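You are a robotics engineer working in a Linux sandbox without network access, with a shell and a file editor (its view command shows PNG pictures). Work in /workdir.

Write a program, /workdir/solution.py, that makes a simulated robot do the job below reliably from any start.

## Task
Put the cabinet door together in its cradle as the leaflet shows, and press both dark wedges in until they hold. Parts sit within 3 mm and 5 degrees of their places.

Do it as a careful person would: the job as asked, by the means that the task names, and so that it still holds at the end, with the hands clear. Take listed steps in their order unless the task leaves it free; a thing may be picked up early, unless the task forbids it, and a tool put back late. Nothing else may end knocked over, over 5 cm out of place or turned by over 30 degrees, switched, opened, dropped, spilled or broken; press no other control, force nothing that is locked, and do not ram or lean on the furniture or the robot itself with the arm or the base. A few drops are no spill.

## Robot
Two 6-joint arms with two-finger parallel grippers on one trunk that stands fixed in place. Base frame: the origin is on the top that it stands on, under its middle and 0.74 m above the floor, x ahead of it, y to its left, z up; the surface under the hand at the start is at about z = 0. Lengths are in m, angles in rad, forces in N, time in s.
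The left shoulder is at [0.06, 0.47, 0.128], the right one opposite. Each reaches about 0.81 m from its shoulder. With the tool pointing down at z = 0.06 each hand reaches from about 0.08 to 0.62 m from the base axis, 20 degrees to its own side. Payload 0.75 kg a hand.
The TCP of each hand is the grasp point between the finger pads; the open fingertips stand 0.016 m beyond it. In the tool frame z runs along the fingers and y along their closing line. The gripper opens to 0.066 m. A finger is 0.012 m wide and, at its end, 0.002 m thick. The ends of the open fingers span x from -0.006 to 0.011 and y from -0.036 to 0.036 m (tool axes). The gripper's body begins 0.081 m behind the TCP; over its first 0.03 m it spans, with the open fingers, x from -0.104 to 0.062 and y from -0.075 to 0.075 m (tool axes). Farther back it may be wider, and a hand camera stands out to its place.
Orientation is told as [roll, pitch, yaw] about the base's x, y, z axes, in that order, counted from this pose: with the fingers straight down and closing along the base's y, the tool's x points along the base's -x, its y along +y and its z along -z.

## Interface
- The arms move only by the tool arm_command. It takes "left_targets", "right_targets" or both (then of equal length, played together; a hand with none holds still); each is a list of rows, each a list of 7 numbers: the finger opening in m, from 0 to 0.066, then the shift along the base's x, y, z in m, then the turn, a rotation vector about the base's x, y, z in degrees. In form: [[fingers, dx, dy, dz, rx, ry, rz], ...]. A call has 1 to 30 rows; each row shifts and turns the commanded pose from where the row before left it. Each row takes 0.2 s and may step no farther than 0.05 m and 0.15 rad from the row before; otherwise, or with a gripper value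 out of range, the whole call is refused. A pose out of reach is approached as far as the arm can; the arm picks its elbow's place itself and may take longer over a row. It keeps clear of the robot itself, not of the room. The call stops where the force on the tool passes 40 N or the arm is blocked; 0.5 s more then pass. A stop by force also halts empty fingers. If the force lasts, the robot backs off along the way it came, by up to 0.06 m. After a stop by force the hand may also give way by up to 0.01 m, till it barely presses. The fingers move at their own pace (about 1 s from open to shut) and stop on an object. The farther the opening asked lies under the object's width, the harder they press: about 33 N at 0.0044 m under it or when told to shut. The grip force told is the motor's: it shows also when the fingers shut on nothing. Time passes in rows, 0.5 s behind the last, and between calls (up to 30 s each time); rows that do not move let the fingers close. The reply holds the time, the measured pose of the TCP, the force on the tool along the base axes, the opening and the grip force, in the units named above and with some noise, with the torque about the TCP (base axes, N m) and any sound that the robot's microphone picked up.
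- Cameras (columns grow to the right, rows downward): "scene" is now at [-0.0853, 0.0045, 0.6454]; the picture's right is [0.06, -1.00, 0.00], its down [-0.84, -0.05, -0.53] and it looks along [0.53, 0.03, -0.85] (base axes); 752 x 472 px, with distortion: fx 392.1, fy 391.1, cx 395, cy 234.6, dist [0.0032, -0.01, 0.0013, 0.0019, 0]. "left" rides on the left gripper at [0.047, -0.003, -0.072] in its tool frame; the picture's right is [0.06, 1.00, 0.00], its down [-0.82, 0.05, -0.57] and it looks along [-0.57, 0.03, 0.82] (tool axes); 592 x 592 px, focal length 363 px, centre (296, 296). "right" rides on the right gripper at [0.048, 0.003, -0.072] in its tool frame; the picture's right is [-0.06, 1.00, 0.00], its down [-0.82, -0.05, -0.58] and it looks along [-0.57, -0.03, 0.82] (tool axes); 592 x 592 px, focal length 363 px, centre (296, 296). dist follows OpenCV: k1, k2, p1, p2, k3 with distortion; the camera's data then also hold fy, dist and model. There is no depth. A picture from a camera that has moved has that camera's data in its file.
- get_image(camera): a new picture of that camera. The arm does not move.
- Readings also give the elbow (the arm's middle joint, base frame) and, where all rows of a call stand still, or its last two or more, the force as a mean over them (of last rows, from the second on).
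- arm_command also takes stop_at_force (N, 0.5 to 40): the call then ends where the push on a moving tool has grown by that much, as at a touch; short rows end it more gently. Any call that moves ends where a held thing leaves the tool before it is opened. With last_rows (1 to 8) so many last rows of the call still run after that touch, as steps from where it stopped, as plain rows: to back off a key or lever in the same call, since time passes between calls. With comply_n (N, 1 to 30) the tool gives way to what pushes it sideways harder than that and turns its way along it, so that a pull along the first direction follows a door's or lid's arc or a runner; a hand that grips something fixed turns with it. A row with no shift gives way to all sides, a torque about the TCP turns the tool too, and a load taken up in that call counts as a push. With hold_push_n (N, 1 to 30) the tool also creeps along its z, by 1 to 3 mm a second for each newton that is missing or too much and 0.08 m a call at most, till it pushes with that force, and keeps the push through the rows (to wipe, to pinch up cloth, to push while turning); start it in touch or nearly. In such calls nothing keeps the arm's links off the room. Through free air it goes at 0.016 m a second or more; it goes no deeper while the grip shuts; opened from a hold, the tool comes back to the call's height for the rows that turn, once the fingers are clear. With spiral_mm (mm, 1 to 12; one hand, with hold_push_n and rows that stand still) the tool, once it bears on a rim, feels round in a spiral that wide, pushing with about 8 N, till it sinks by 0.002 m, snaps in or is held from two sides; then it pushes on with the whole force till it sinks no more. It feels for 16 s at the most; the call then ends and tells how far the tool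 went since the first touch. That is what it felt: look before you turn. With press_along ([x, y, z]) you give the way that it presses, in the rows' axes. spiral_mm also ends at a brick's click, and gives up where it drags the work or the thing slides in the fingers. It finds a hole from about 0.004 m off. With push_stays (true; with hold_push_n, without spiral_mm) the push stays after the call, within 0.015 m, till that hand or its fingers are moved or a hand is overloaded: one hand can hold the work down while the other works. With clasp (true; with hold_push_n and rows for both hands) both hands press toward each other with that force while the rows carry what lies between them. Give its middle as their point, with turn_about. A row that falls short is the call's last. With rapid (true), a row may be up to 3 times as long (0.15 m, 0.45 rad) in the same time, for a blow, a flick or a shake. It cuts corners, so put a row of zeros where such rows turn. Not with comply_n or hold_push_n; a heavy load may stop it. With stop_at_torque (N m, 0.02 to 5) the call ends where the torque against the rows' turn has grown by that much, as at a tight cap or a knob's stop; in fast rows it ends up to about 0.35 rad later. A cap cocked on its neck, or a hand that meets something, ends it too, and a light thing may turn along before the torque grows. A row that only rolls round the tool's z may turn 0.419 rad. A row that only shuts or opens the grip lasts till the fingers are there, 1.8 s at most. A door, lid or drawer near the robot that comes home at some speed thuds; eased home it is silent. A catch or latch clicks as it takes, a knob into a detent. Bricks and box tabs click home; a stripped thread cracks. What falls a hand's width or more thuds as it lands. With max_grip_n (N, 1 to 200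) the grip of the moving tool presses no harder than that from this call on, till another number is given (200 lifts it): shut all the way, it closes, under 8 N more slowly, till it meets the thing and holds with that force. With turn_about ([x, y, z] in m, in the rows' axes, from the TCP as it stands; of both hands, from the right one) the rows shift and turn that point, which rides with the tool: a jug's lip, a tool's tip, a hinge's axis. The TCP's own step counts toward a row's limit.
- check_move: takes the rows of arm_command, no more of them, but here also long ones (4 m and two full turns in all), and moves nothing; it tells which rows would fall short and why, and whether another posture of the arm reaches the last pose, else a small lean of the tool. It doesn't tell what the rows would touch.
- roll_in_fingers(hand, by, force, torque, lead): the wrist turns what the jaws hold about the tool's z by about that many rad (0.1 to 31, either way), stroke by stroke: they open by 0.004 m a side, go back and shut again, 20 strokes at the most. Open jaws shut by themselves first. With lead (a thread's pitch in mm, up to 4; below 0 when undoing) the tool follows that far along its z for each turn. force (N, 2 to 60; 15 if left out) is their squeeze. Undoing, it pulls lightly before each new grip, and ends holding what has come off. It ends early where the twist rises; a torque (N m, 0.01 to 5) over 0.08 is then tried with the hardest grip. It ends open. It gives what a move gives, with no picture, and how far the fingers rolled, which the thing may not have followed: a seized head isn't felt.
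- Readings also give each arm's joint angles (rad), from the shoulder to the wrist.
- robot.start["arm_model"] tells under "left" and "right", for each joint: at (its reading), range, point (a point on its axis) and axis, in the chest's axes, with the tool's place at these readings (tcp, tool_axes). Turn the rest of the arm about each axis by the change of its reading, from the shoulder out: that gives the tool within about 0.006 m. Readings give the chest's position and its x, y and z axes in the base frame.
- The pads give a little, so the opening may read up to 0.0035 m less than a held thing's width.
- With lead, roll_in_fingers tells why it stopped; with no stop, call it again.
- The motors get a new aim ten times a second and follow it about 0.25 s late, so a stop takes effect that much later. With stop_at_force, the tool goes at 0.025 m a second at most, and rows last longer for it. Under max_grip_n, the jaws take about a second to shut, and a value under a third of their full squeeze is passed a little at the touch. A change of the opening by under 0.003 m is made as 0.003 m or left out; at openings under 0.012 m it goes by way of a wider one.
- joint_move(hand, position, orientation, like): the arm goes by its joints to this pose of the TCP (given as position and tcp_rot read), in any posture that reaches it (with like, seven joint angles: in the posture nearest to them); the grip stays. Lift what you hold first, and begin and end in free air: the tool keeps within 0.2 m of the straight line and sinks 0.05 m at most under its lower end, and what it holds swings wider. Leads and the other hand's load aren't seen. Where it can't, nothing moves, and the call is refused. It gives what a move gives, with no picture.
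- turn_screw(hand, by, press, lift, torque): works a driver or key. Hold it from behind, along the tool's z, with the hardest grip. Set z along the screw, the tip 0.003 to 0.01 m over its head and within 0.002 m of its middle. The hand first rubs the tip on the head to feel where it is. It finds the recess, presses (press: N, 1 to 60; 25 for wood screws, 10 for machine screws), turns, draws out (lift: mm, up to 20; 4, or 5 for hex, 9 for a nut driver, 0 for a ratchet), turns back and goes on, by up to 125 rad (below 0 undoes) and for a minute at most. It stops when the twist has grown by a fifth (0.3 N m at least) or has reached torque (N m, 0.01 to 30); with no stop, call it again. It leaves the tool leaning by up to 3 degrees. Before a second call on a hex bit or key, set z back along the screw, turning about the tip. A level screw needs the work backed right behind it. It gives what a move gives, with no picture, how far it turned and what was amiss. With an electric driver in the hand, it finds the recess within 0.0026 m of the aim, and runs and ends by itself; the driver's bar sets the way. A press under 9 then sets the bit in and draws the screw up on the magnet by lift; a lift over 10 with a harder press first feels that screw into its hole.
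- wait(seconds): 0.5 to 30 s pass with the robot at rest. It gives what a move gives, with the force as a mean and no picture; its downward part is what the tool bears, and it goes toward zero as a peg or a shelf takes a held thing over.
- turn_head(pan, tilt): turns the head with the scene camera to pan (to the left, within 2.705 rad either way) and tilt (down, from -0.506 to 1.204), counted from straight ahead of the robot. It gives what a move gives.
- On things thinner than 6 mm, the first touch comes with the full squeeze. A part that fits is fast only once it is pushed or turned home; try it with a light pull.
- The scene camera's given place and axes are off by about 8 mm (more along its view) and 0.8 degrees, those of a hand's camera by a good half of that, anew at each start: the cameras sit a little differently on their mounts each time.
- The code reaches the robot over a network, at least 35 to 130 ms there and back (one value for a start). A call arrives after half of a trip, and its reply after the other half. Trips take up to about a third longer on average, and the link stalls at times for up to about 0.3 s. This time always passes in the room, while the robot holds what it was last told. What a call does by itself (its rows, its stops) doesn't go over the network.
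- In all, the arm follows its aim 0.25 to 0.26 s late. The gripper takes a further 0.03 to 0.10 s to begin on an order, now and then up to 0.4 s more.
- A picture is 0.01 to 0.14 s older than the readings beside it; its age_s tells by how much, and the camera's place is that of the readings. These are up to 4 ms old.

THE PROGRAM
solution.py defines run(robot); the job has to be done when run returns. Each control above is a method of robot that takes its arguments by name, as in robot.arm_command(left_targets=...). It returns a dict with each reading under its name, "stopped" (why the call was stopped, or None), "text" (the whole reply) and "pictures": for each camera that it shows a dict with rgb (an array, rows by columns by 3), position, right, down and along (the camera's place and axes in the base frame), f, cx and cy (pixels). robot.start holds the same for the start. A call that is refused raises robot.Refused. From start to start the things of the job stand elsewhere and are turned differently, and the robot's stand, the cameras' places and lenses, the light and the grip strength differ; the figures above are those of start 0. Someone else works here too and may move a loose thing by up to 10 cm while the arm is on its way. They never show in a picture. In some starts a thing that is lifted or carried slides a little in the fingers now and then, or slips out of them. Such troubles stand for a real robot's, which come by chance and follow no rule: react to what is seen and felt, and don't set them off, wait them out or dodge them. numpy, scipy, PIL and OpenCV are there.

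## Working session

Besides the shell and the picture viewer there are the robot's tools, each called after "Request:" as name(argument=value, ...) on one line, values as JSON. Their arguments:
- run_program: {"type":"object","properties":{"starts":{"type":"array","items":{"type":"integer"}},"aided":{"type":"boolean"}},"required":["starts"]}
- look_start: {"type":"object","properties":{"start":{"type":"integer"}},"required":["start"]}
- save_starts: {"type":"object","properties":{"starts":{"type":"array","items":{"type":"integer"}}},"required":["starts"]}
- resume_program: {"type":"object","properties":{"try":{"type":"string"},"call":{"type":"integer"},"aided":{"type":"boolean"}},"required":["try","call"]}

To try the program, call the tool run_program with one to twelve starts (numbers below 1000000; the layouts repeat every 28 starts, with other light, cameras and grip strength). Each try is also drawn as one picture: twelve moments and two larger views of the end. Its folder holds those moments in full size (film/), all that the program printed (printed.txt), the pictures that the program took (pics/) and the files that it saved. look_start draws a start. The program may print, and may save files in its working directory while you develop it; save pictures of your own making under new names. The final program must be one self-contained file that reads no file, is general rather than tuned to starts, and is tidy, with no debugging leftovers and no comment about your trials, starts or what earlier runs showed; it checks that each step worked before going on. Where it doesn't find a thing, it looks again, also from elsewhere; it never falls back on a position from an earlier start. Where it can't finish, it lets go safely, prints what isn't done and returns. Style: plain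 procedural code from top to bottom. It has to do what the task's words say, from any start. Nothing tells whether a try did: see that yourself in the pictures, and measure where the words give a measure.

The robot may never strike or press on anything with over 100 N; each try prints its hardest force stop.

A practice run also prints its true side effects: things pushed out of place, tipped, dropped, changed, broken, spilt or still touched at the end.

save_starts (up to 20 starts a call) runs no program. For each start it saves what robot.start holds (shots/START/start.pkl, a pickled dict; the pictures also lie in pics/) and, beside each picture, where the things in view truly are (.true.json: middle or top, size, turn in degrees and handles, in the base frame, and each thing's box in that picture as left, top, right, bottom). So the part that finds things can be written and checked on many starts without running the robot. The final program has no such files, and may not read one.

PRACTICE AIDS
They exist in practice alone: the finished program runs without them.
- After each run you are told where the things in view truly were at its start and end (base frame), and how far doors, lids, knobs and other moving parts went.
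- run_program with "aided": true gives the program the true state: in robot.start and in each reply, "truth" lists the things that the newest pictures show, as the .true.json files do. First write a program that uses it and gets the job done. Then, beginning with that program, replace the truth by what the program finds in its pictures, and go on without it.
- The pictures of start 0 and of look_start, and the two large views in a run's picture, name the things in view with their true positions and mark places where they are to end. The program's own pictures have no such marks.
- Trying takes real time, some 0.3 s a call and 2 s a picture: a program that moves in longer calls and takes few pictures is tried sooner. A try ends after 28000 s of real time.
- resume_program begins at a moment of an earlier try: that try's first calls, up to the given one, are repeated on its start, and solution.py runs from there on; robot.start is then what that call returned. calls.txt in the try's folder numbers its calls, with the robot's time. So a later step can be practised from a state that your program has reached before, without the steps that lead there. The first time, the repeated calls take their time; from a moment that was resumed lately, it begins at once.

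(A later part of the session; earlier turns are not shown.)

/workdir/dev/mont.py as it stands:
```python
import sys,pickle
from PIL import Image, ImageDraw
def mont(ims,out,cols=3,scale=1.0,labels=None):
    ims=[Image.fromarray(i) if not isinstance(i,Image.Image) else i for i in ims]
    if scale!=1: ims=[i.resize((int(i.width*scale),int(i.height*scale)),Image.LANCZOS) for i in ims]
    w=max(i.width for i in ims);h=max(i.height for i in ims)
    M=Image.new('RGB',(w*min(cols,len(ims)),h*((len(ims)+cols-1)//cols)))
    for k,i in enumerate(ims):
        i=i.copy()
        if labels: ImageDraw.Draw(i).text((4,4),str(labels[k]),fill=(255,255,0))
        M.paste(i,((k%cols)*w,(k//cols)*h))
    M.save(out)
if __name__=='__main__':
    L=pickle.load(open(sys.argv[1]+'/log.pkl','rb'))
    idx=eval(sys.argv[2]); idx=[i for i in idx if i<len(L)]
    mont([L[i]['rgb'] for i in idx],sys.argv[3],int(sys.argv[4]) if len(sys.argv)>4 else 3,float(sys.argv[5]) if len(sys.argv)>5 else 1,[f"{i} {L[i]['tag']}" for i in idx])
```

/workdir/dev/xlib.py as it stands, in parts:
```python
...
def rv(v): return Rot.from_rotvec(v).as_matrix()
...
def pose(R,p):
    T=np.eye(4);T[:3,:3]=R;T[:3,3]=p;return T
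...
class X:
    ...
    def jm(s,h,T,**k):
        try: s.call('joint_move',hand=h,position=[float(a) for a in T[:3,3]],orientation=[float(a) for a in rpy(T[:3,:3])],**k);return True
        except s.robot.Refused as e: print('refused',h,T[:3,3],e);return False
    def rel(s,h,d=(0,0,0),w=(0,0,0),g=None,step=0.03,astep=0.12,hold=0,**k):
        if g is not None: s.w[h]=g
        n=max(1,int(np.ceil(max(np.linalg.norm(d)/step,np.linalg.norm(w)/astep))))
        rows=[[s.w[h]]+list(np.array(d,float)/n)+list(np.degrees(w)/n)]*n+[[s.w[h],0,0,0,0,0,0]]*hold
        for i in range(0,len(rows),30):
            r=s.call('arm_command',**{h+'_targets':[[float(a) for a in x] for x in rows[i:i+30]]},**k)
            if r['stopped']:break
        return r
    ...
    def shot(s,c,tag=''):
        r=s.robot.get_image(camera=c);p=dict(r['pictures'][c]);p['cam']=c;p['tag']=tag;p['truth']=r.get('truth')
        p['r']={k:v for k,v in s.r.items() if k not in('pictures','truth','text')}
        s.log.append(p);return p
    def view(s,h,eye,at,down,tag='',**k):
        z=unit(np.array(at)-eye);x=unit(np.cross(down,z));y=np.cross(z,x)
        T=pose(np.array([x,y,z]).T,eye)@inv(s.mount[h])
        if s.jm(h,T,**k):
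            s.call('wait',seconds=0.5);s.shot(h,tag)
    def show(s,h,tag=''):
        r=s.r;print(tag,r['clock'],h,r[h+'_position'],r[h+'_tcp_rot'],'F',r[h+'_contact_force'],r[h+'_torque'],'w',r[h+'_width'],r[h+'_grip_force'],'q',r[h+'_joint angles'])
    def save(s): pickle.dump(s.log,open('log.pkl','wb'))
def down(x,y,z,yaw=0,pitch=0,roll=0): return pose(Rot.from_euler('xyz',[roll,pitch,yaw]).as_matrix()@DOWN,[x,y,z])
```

```bash
cd /workdir; cat runs/006_start1/printed.txt;  python3 dev/mont.py runs/006_start1 "range(9)" v/a.png; python3 dev/mont.py runs/006_start1 "range(9,21)" v/b.png
```

```text
 3.2 left [0.1599, 0.122, 0.1113] [0.009, 0.026, -0.965] F [0.4, -2.2, 0.0] [0.0, 0.06, 0.05] w 0.066 0.1 q [1.292, 0.098, 0.0, 1.848, 0.0, 1.223, 0.325]
 4.5 left [0.1597, 0.1223, 0.0489] [0.003, 0.009, -0.965] F [-0.8, -0.1, 0.8] [-0.02, 0.0, 0.02] w 0.066 0.0 q [1.292, 0.18, 0.0, 1.969, 0.0, 1.002, 0.325]
STOP arm_command stopped in row 8 (left hand): the force on the tool changed by as much as was asked; the commanded pose now lies on the row's line, as far along as the tool got
 6.8 left [0.1596, 0.1225, 0.0171] [0.004, 0.005, -0.97] F [-0.3, 0.4, 1.9] [-0.1, 0.13, -0.06] w 0.066 0.1 q [1.292, 0.241, 0.0, 2.009, -0.002, 0.899, 0.323]
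 7.6 left [0.1596, 0.1241, 0.0172] [0.007, 0.014, -0.968] F [-0.4, 1.6, -1.2] [-0.03, 0.05, 0.0] w 0.066 0.1 q [1.292, 0.241, 0.0, 2.009, -0.003, 0.908, 0.325]
 9.8 left [0.159, 0.1246, 0.0175] [0.007, 0.017, -0.969] F [-0.9, 0.7, -0.2] [-0.03, 0.0, -0.01] w 0.0446 27.4 q [1.292, 0.241, 0.0, 2.007, -0.002, 0.915, 0.325]
 11.4 left [0.1598, 0.1217, 0.1612] [0.011, 0.03, -0.969] F [-0.3, 0.1, -3.7] [-0.01, -0.03, 0.03] w 0.0446 27.5 q [1.292, 0.052, 0.0, 1.731, 0.0, 1.388, 0.323]
solution.py:66: UserWarning: Gimbal lock detected. Setting third angle to zero since it is not possible to uniquely determine all angles.
  x.jm('left',pose(Rr,[0.25,0.05,0.30]));x.show('left');x.shot('left','upright');x.shot('scene')
 14.7 left [0.2509, 0.0466, 0.2857] [0.58, 1.536, 2.147] F [2.1, -2.0, -1.2] [0.01, 0.04, -0.05] w 0.0446 27.6 q [0.862, -0.099, 0.0, 2.159, 2.039, 0.82, 0.927]
 28.4 left [0.2514, 0.0479, 0.2868] [1.548, 0.001, -3.138] F [3.0, -1.2, -1.4] [-0.01, -0.04, -0.04] w 0.0446 27.6 q [0.862, -0.103, 0.0, 2.164, 2.053, 0.819, 2.466]
 35.3 left [0.2516, 0.0502, 0.2908] [0.012, -0.016, 1.569] F [-3.0, 4.1, -3.8] [-0.04, 0.01, -0.05] w 0.0446 28.0 q [1.141, 0.483, 0.0, 0.66, 0.005, 2.016, 2.71]
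 43.7 left [0.2525, 0.049, 0.29] [0.004, -0.026, 1.915] F [0.1, -0.1, -0.1] [0.03, -0.02, -0.01] w 0.0446 27.8 q [1.141, 0.499, 0.0, 0.634, 0.002, 2.033, 3.056]
 57.7 left [0.2518, 0.05, 0.2906] [-0.002, 0.03, -1.218] F [-1.6, 4.7, -3.6] [-0.02, -0.01, 0.0] w 0.0468 28.4 q [1.141, 0.501, 0.0, 0.63, 0.0, 2.042, -0.077]
refused right [ 0.3307 -0.0176  0.2832] it found no way there; nothing moved
```

View /workdir/v/a.png

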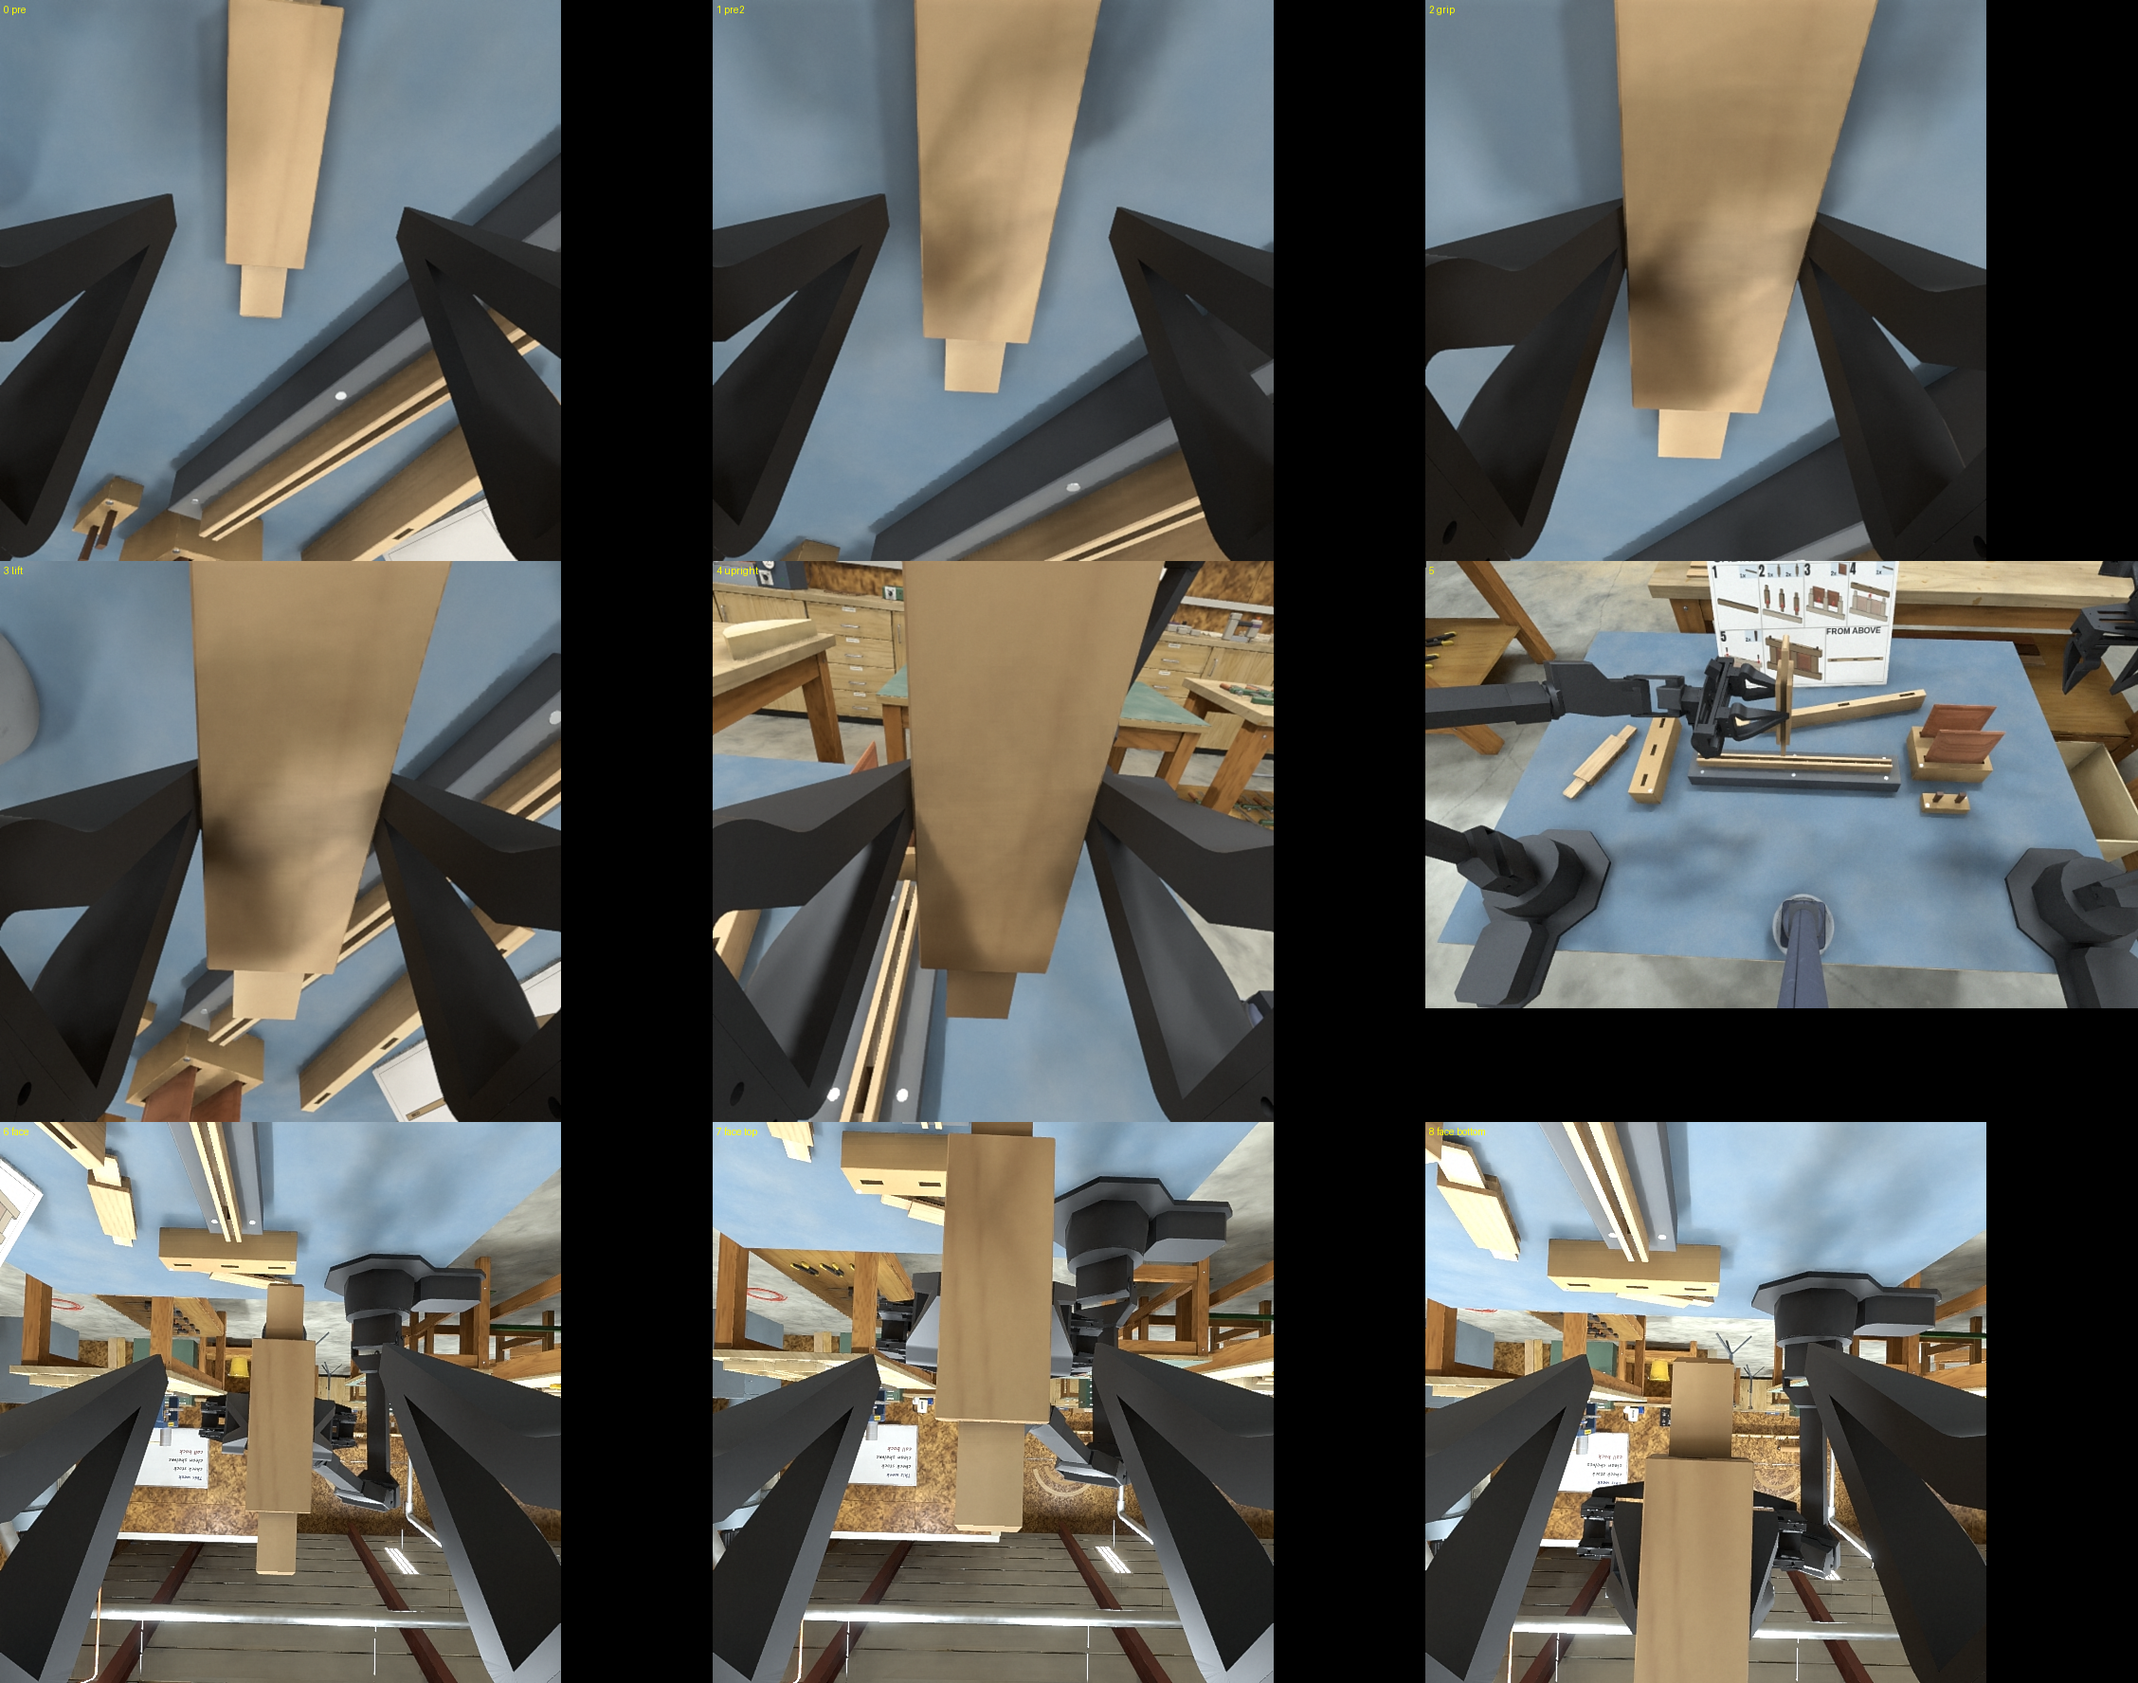

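View /workdir/v/b.png

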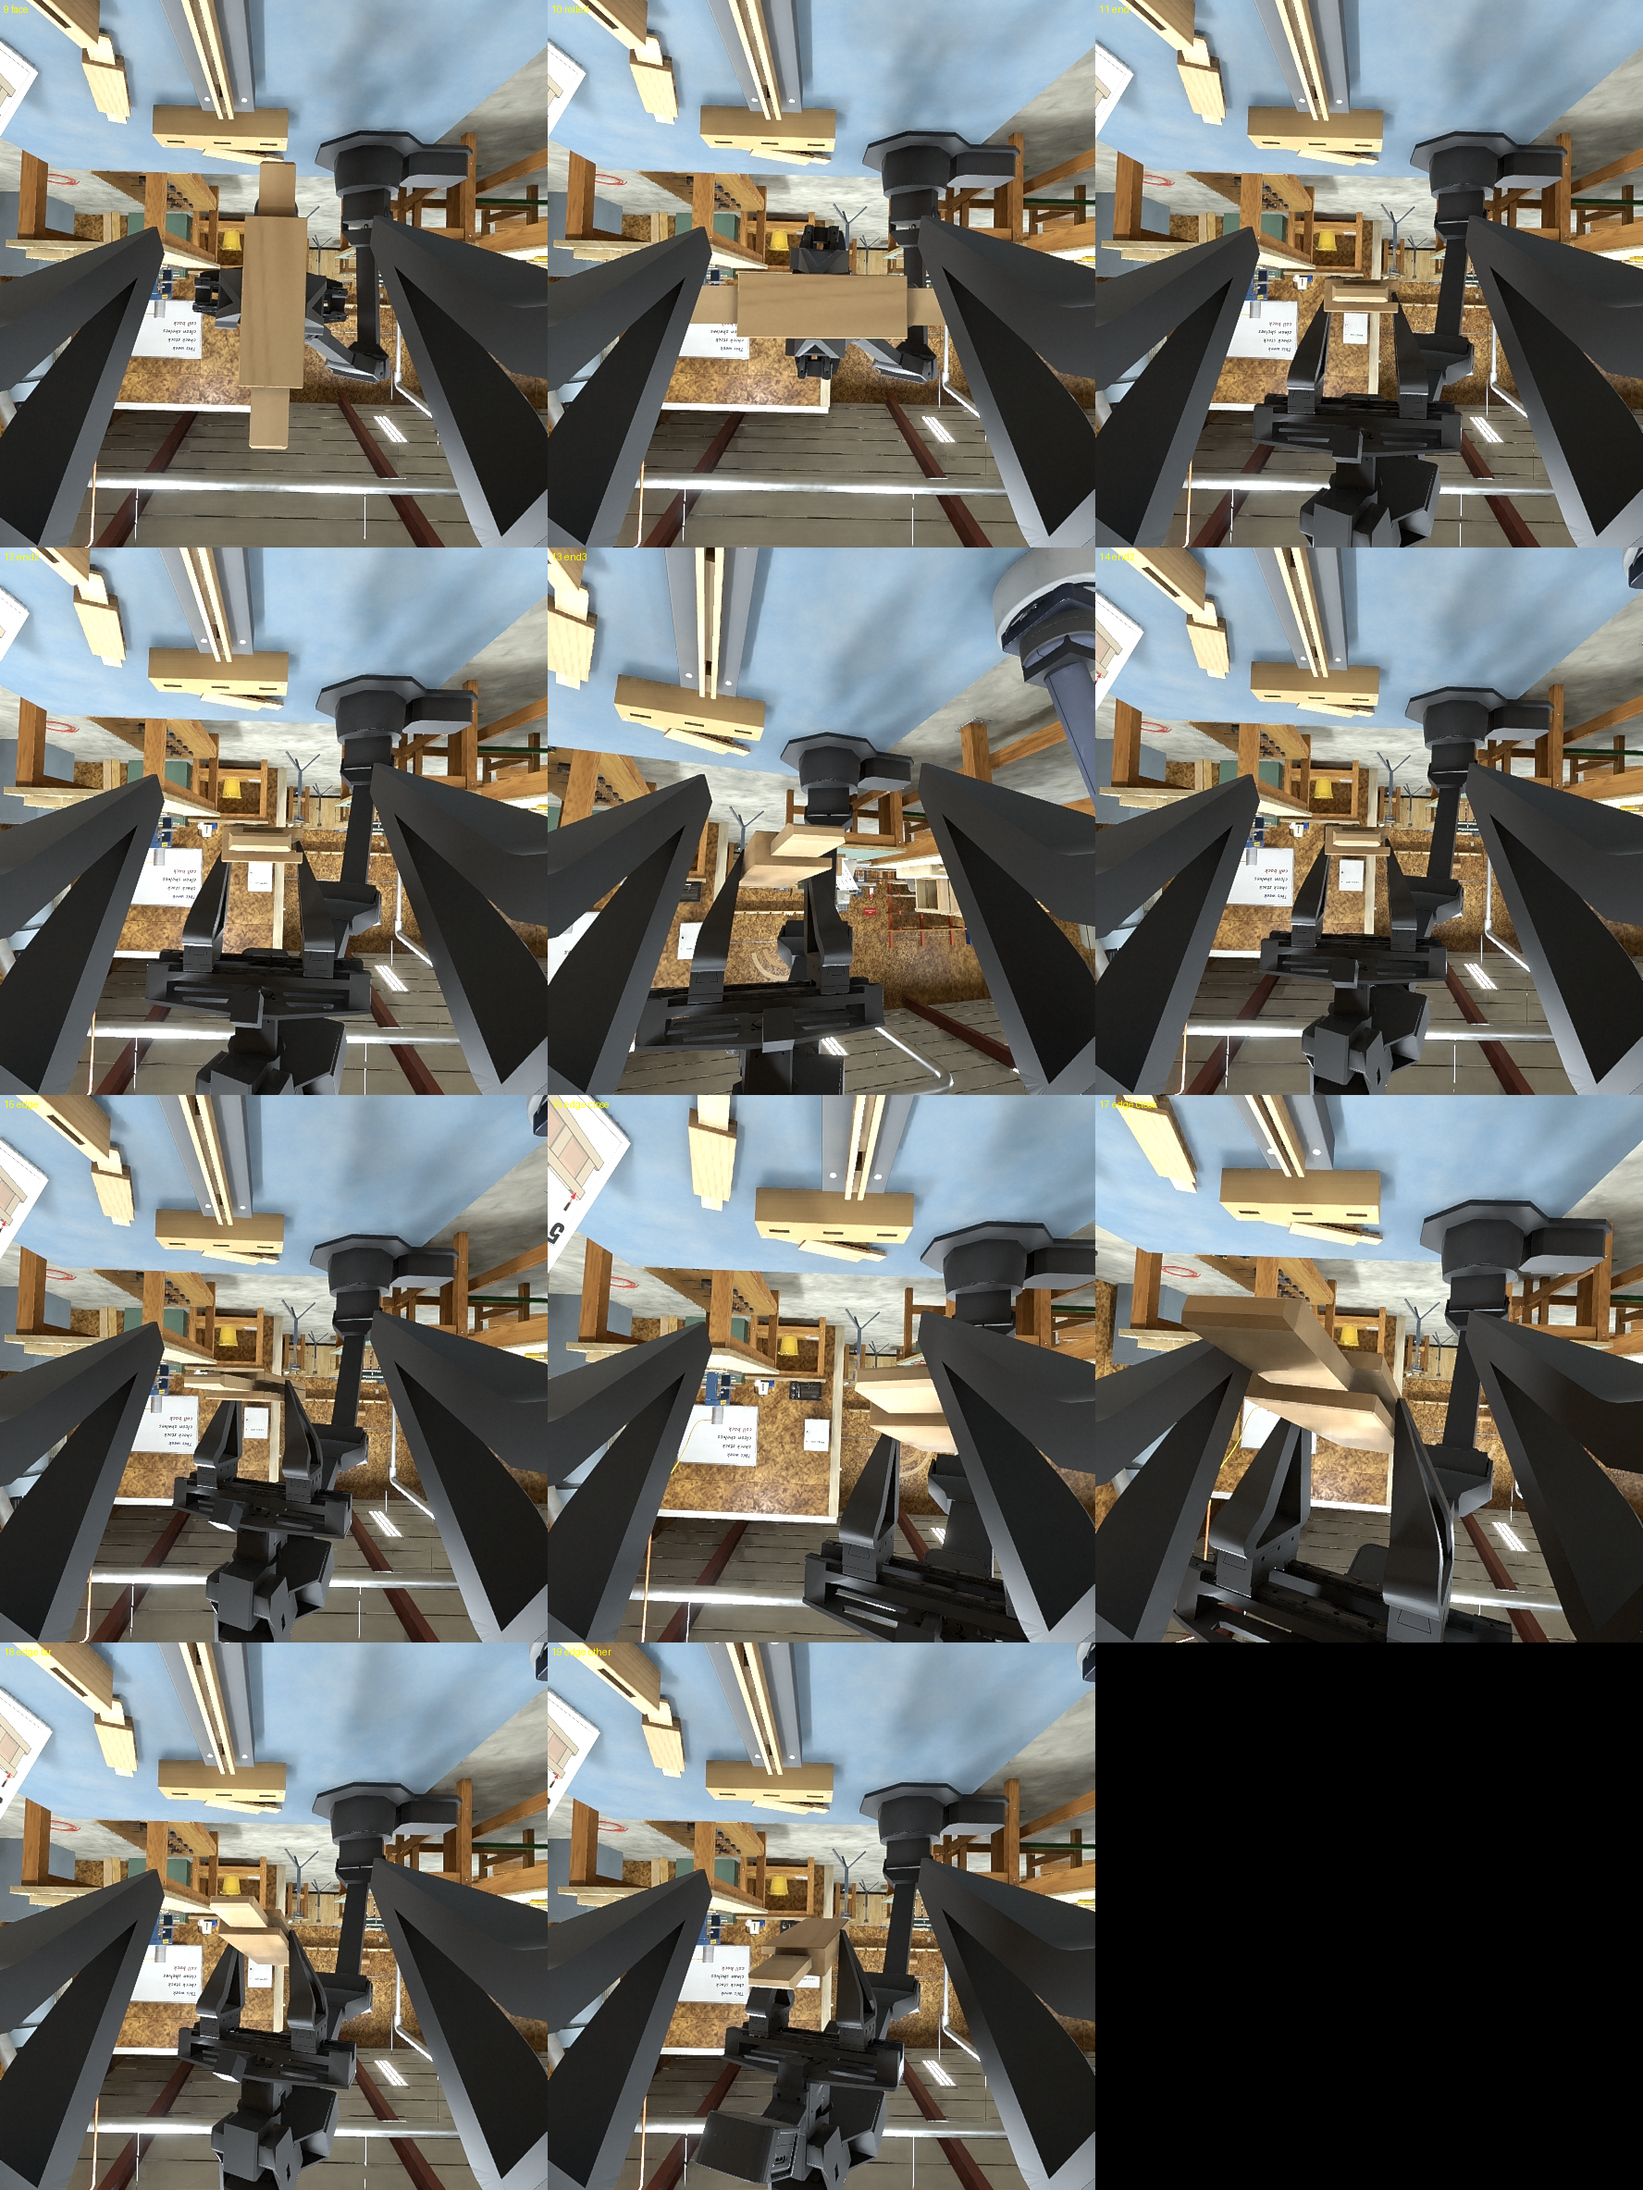

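```bash
cd /workdir; cat > dev/zoom.py <<'EOF'
import sys,pickle
from PIL import Image, ImageDraw
from mont import mont
# zoom.py out cols  run:idx:x0:y0:w:h:scale ...
ims=[]
cache={}
for a in sys.argv[3:]:
    r,i,x0,y0,w,h,s=a.split(':');i,x0,y0,w,h,s=map(int,(i,x0,y0,w,h,s))
    import glob
    if r not in cache: cache[r]=pickle.load(open(glob.glob(f'/workdir/runs/{r}*')[0]+'/log.pkl','rb'))
    im=Image.fromarray(cache[r][i]['rgb']).crop((x0,y0,x0+w,y0+h)).resize((w*s,h*s),Image.BICUBIC)
    d=ImageDraw.Draw(im)
    st=20 if s>=3 else 50
    for x in range((x0//st+1)*st,x0+w,st): d.line([((x-x0+.5)*s,0),((x-x0+.5)*s,6)],fill=(255,0,0));d.text(((x-x0)*s-8,7),str(x),fill=(255,0,0))
    for y in range((y0//st+1)*st,y0+h,st): d.line([(0,(y-y0+.5)*s),(6,(y-y0+.5)*s)],fill=(255,0,0));d.text((8,(y-y0)*s-4),str(y),fill=(255,0,0))
    ims.append(im)
mont(ims,sys.argv[1],int(sys.argv[2]))
EOF
python3 dev/zoom.py v/a.png 2 006:12:225:285:120:70:5 006:7:240:390:120:70:5 006:17:80:200:150:90:4 005:1:230:235:120:70:5
cat > dev/e3.py <<'EOF'
def run(robot):
    x=X(robot)
    x.jm('right',down(0.3,-0.4,0.3))
    # upper stile, start 13
    yaw=np.radians(-76)
    x.jm('left',down(0.134,0.068,0.12,yaw));x.shot('left','pre');x.show('left')
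    x.rel('left',(0,0,-0.085));x.shot('left','pre2');x.show('left')
    x.rel('left',g=0.0,hold=3);x.shot('left','grip');x.show('left')
    x.rel('left',(0.05,0,0.15));x.shot('left','lift');x.show('left')
    Rr=np.array([[0,0,1.],[-1,0,0],[0,-1,0]]).T
    x.jm('left',pose(Rr@rv([0,0.0,0.0]),[0.22,0.10,0.33]));x.show('left');x.shot('left','upright');x.shot('scene')
    c=np.array(x.r['left_position'])+[0,-0.02,0]
    x.view('right',c+[0,-0.25,0.0],c,[0,0,1],'face')
    x.view('right',c+[0,-0.13,0.0],c,[0,0,1],'face')
    x.view('right',c+[0,-0.13,0.13],c+[0,0,0.15],[0,0,1],'face top')
    x.view('right',c+[0,-0.13,-0.13],c+[0,0,-0.15],[0,0,1],'face bottom')
    x.view('right',c+[0.02,-0.13,-0.09],c+[0,0,-0.15],[0,0,1],'face bottom')
    x.view('right',c+[0,-0.13,0.08],c+[0,0,0.15],[0,0,1],'face top')
    x.jm('right',down(0.3,-0.4,0.3))
    x.jm('left',down(0.134,0.068,0.12,yaw));x.rel('left',(0,0,-0.1),stop_at_force=6,step=0.005);x.rel('left',g=0.066,hold=2);x.rel('left',(0,0,0.1))
    x.view('left',[0.10,0.21,0.17],[0.10,0.21,0.04],[-0.24,0.97,0],'upper top')
    x.jm('left',down(0.3,0.4,0.3))
    # wedge
    x.jm('right',down(0.25,-0.258,0.1,np.pi/2));x.shot('right','pre');x.rel('right',g=0.03,hold=2)
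    x.rel('right',(0,0,-0.045));x.shot('right','pre2');x.show('right')
    x.rel('right',g=0.0,hold=3);x.shot('right','grip');x.show('right')
    x.rel('right',(0,0,0.15));x.shot('right','lift');x.show('right')
    x.jm('right',down(0.25,-0.05,0.22,0));x.show('right')
    c=np.array(x.r['right_position'])+[0,0.0,-0.02]
    x.view('left',c+[0,0.15,0.0],c,[0,0,1],'wedge')
    x.rel('right',w=(0,0,np.pi/2));x.shot('left','wedge')
    x.view('left',c+[0,0.125,-0.0],c,[0,0,1],'wedge')
    x.jm('left',down(0.3,0.4,0.3))
    x.rel('right',(0,0,-0.16));x.rel('right',(0,0.0,-0.05),stop_at_force=5,step=0.005);x.rel('right',g=0.04,hold=2);x.rel('right',(0,0,0.2))
    # panel
    x.jm('right',down(0.334,-0.3,0.2,np.pi/2));x.shot('right','pre')
    x.rel('right',(0,0,-0.075));x.shot('right','pre2');x.show('right')
    x.rel('right',g=0.0,hold=3);x.shot('right','grip');x.show('right')
    x.rel('right',(0,0,0.12));x.shot('right','lift');x.show('right')
    x.jm('right',down(0.22,-0.08,0.26,np.pi/2));x.show('right');x.shot('right','over')
    c=np.array(x.r['right_position'])+[0,0.0,-0.06]
    x.view('left',c+[0,0.2,0.0],c,[0,0,1],'panel')
    x.view('left',c+[0,0.17,-0.04],c+[0,0,-0.04],[0,0,1],'panel')
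    x.view('left',c+[0,0.2,0.0],c,[0,0,1],'panel')
    x.rel('right',w=(0,0,-np.pi/2));x.shot('left','panel')
    x.save()
EOF
cat dev/xlib.py dev/e3.py > solution.py
```

```text
(no output)
```

View /workdir/v/a.png

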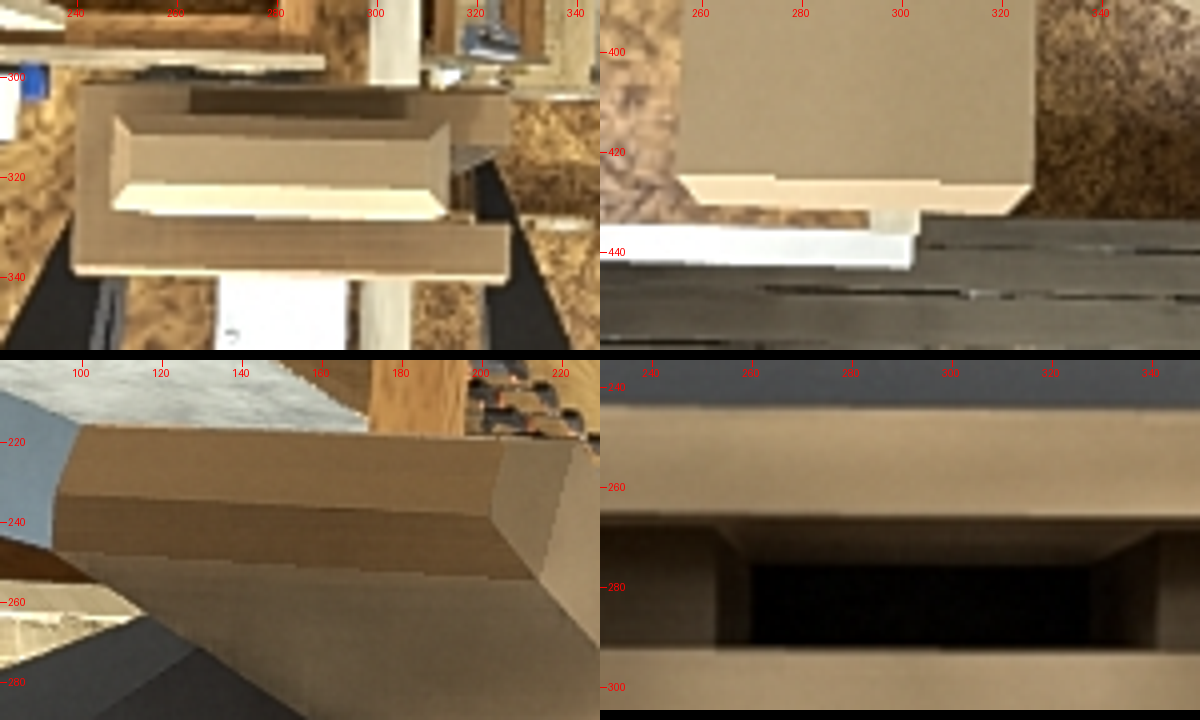

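Request:
run_program(starts=[13], aided=true)

```text
start 13: the program ran to its end; ended at 97 s after 83 calls; force stops 0; side effects: door panel0 is still touched; picture: runs/007_start13/film.png
truly, at the start (base frame, m): upper stile middle [0.134, 0.068, 0.023], turned -76.0 degrees; end rail middle [0.424, 0.067, 0.01], turned 28.0 degrees; middle rail middle [0.49, 0.321, 0.01], turned 137.0 degrees; end rail middle [0.334, 0.459, 0.01], turned -112.0 degrees; raised panel middle [0.334, -0.3, 0.074], turned -90.0 degrees; raised panel middle [0.398, -0.3, 0.074], turned -90.0 degrees; dark wedge middle [0.25, -0.258, 0.028], turned -90.0 degrees; dark wedge middle [0.25, -0.302, 0.028], turned -90.0 degrees; lower stile middle [0.315, 0.03, 0.035], turned -90.0 degrees; door leaflet middle [0.67, 0.167, 0.133], turned -83.0 degrees
truly, at the end (base frame, m): upper stile middle [0.134, 0.066, 0.023], turned -81.0 degrees; end rail middle [0.424, 0.067, 0.01], turned 28.0 degrees; middle rail middle [0.49, 0.321, 0.01], turned 137.0 degrees; end rail middle [0.334, 0.459, 0.01], turned -112.0 degrees; raised panel middle [0.201, -0.08, 0.206], turned -180.0 degrees; raised panel middle [0.398, -0.3, 0.074], turned -90.0 degrees; dark wedge middle [0.241, -0.051, 0.024], turned -92.0 degrees; dark wedge middle [0.25, -0.302, 0.028], turned -90.0 degrees; lower stile middle [0.315, 0.03, 0.035], turned -90.0 degrees
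 0.8] [0.02, -0.02, 0.01] w 0.0659 0.1 q [1.388, 0.337, 0.0, 1.785, 0.002, 1.028, 0.065]
 6.4 left [0.1337, 0.068, 0.0325] [-0.002, 0.007, -1.321] F [0.6, -0.7, 5.1] [0.06, -0.03, 0.23] w 0.02 32.9 q [1.389, 0.339, 0.0, 1.791, 0.002, 1.021, 0.065]
 8.3 left [0.1807, 0.0732, 0.1648] [-0.007, 0.051, -1.328] F [-1.0, -0.2, -3.7] [-0.04, 0.0, 0.04] w 0.0195 33.0 q [1.274, 0.234, 0.0, 1.477, 0.003, 1.482, -0.056]
solution.py:64: UserWarning: Gimbal lock detected. Setting third angle to zero since it is not possible to uniquely determine all angles.
  x.jm('left',pose(Rr@rv([0,0.0,0.0]),[0.22,0.10,0.33]));x.show('left');x.shot('left','upright');x.shot('scene')
 11.7 left [0.2198, 0.0964, 0.3173] [0.459, 1.538, 2.019] F [1.6, -1.8, -1.6] [0.05, -0.02, -0.06] w 0.0195 32.5 q [0.822, -0.335, 0.0, 2.272, 1.895, 0.813, 1.101]
STOP arm_command stopped in row 19 (left hand): the force on the tool changed by as much as was asked; the commanded pose now lies on the row's line, as far along as the tool got
 53.0 right [0.2503, -0.2587, 0.0541] [0.003, 0.005, 1.569] F [0.6, 0.7, 1.4] [-0.05, 0.0, -0.03] w 0.0301 0.0 q [0.838, -0.054, 0.0, 2.257, -0.002, 0.946, -0.731]
 54.9 right [0.2546, -0.2604, 0.0526] [-0.009, 0.005, 1.567] F [4.5, -0.2, 0.9] [-0.06, -0.11, 0.04] w 0.0062 33.3 q [0.829, -0.051, 0.0, 2.258, -0.012, 0.932, -0.731]
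 56.6 right [0.2479, -0.2605, 0.193] [0.019, 0.023, 1.571] F [0.5, -0.5, -1.2] [0.01, -0.04, 0.01] w 0.0062 33.2 q [0.841, -0.227, 0.0, 1.936, -0.002, 1.463, -0.73]
 59.0 right [0.2515, -0.0533, 0.2116] [-0.026, 0.012, 0.003] F [-2.0, -3.9, -1.0] [0.02, -0.04, 0.02] w 0.0062 33.0 q [1.14, 0.375, 0.0, 1.11, 0.002, 1.686, 1.134]
STOP arm_command stopped in row 4 (right hand): the force on the tool changed by as much as was asked; the commanded pose now lies on the row's line, as far along as the tool got
 80.3 right [0.3337, -0.2983, 0.1237] [0.004, 0.005, 1.573] F [-0.2, 1.0, 1.3] [-0.02, 0.0, 0.02] w 0.0402 0.2 q [0.562, -0.051, 0.0, 1.988, -0.003, 1.211, -1.011]
 82.2 right [0.3343, -0.2984, 0.1223] [0.003, 0.007, 1.576] F [0.8, 0.5, 2.6] [0.06, -0.02, 0.18] w 0.0157 33.5 q [0.562, -0.047, 0.0, 1.99, -0.005, 1.208, -1.014]
 83.7 right [0.3322, -0.3, 0.2338] [0.031, 0.026, 1.578] F [0.2, -0.2, -2.9] [0.03, -0.05, 0.01] w 0.0154 32.9 q [0.562, -0.101, 0.0, 1.67, -0.005, 1.613, -1.018]
 85.5 right [0.22, -0.0824, 0.2501] [0.009, 0.026, 1.573] F [-1.2, -3.9, -3.6] [0.06, 0.02, 0.02] w 0.0154 32.9 q [1.18, 0.237, 0.0, 1.185, -0.002, 1.747, -0.394]
```

```bash
cd /workdir; python3 -c "
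import pickle
for i,p in enumerate(pickle.load(open('runs/007_start13/log.pkl','rb'))): print(i,p['cam'],p['tag'],end='; ')"; python3 dev/mont.py runs/007_start13 "[1,3,7,8,9,10,11,12]" v/a.png 4 0.75;  python3 dev/mont.py runs/007_start13 "[14,15,17,19,21,22,24,25,26,27,28,29]" v/b.png 4 0.7
```

```text
0 left pre; 1 left pre2; 2 left grip; 3 left lift; 4 left upright; 5 scene ; 6 right face; 7 right face; 8 right face top; 9 right face bottom; 10 right face bottom; 11 right face top; 12 left upper top; 13 right pre; 14 right pre2; 15 right grip; 16 right lift; 17 left wedge; 18 left wedge; 19 left wedge; 20 right pre; 21 right pre2; 22 right grip; 23 right lift; 24 right over; 25 left panel; 26 left panel; 27 left panel; 28 left panel; 
```

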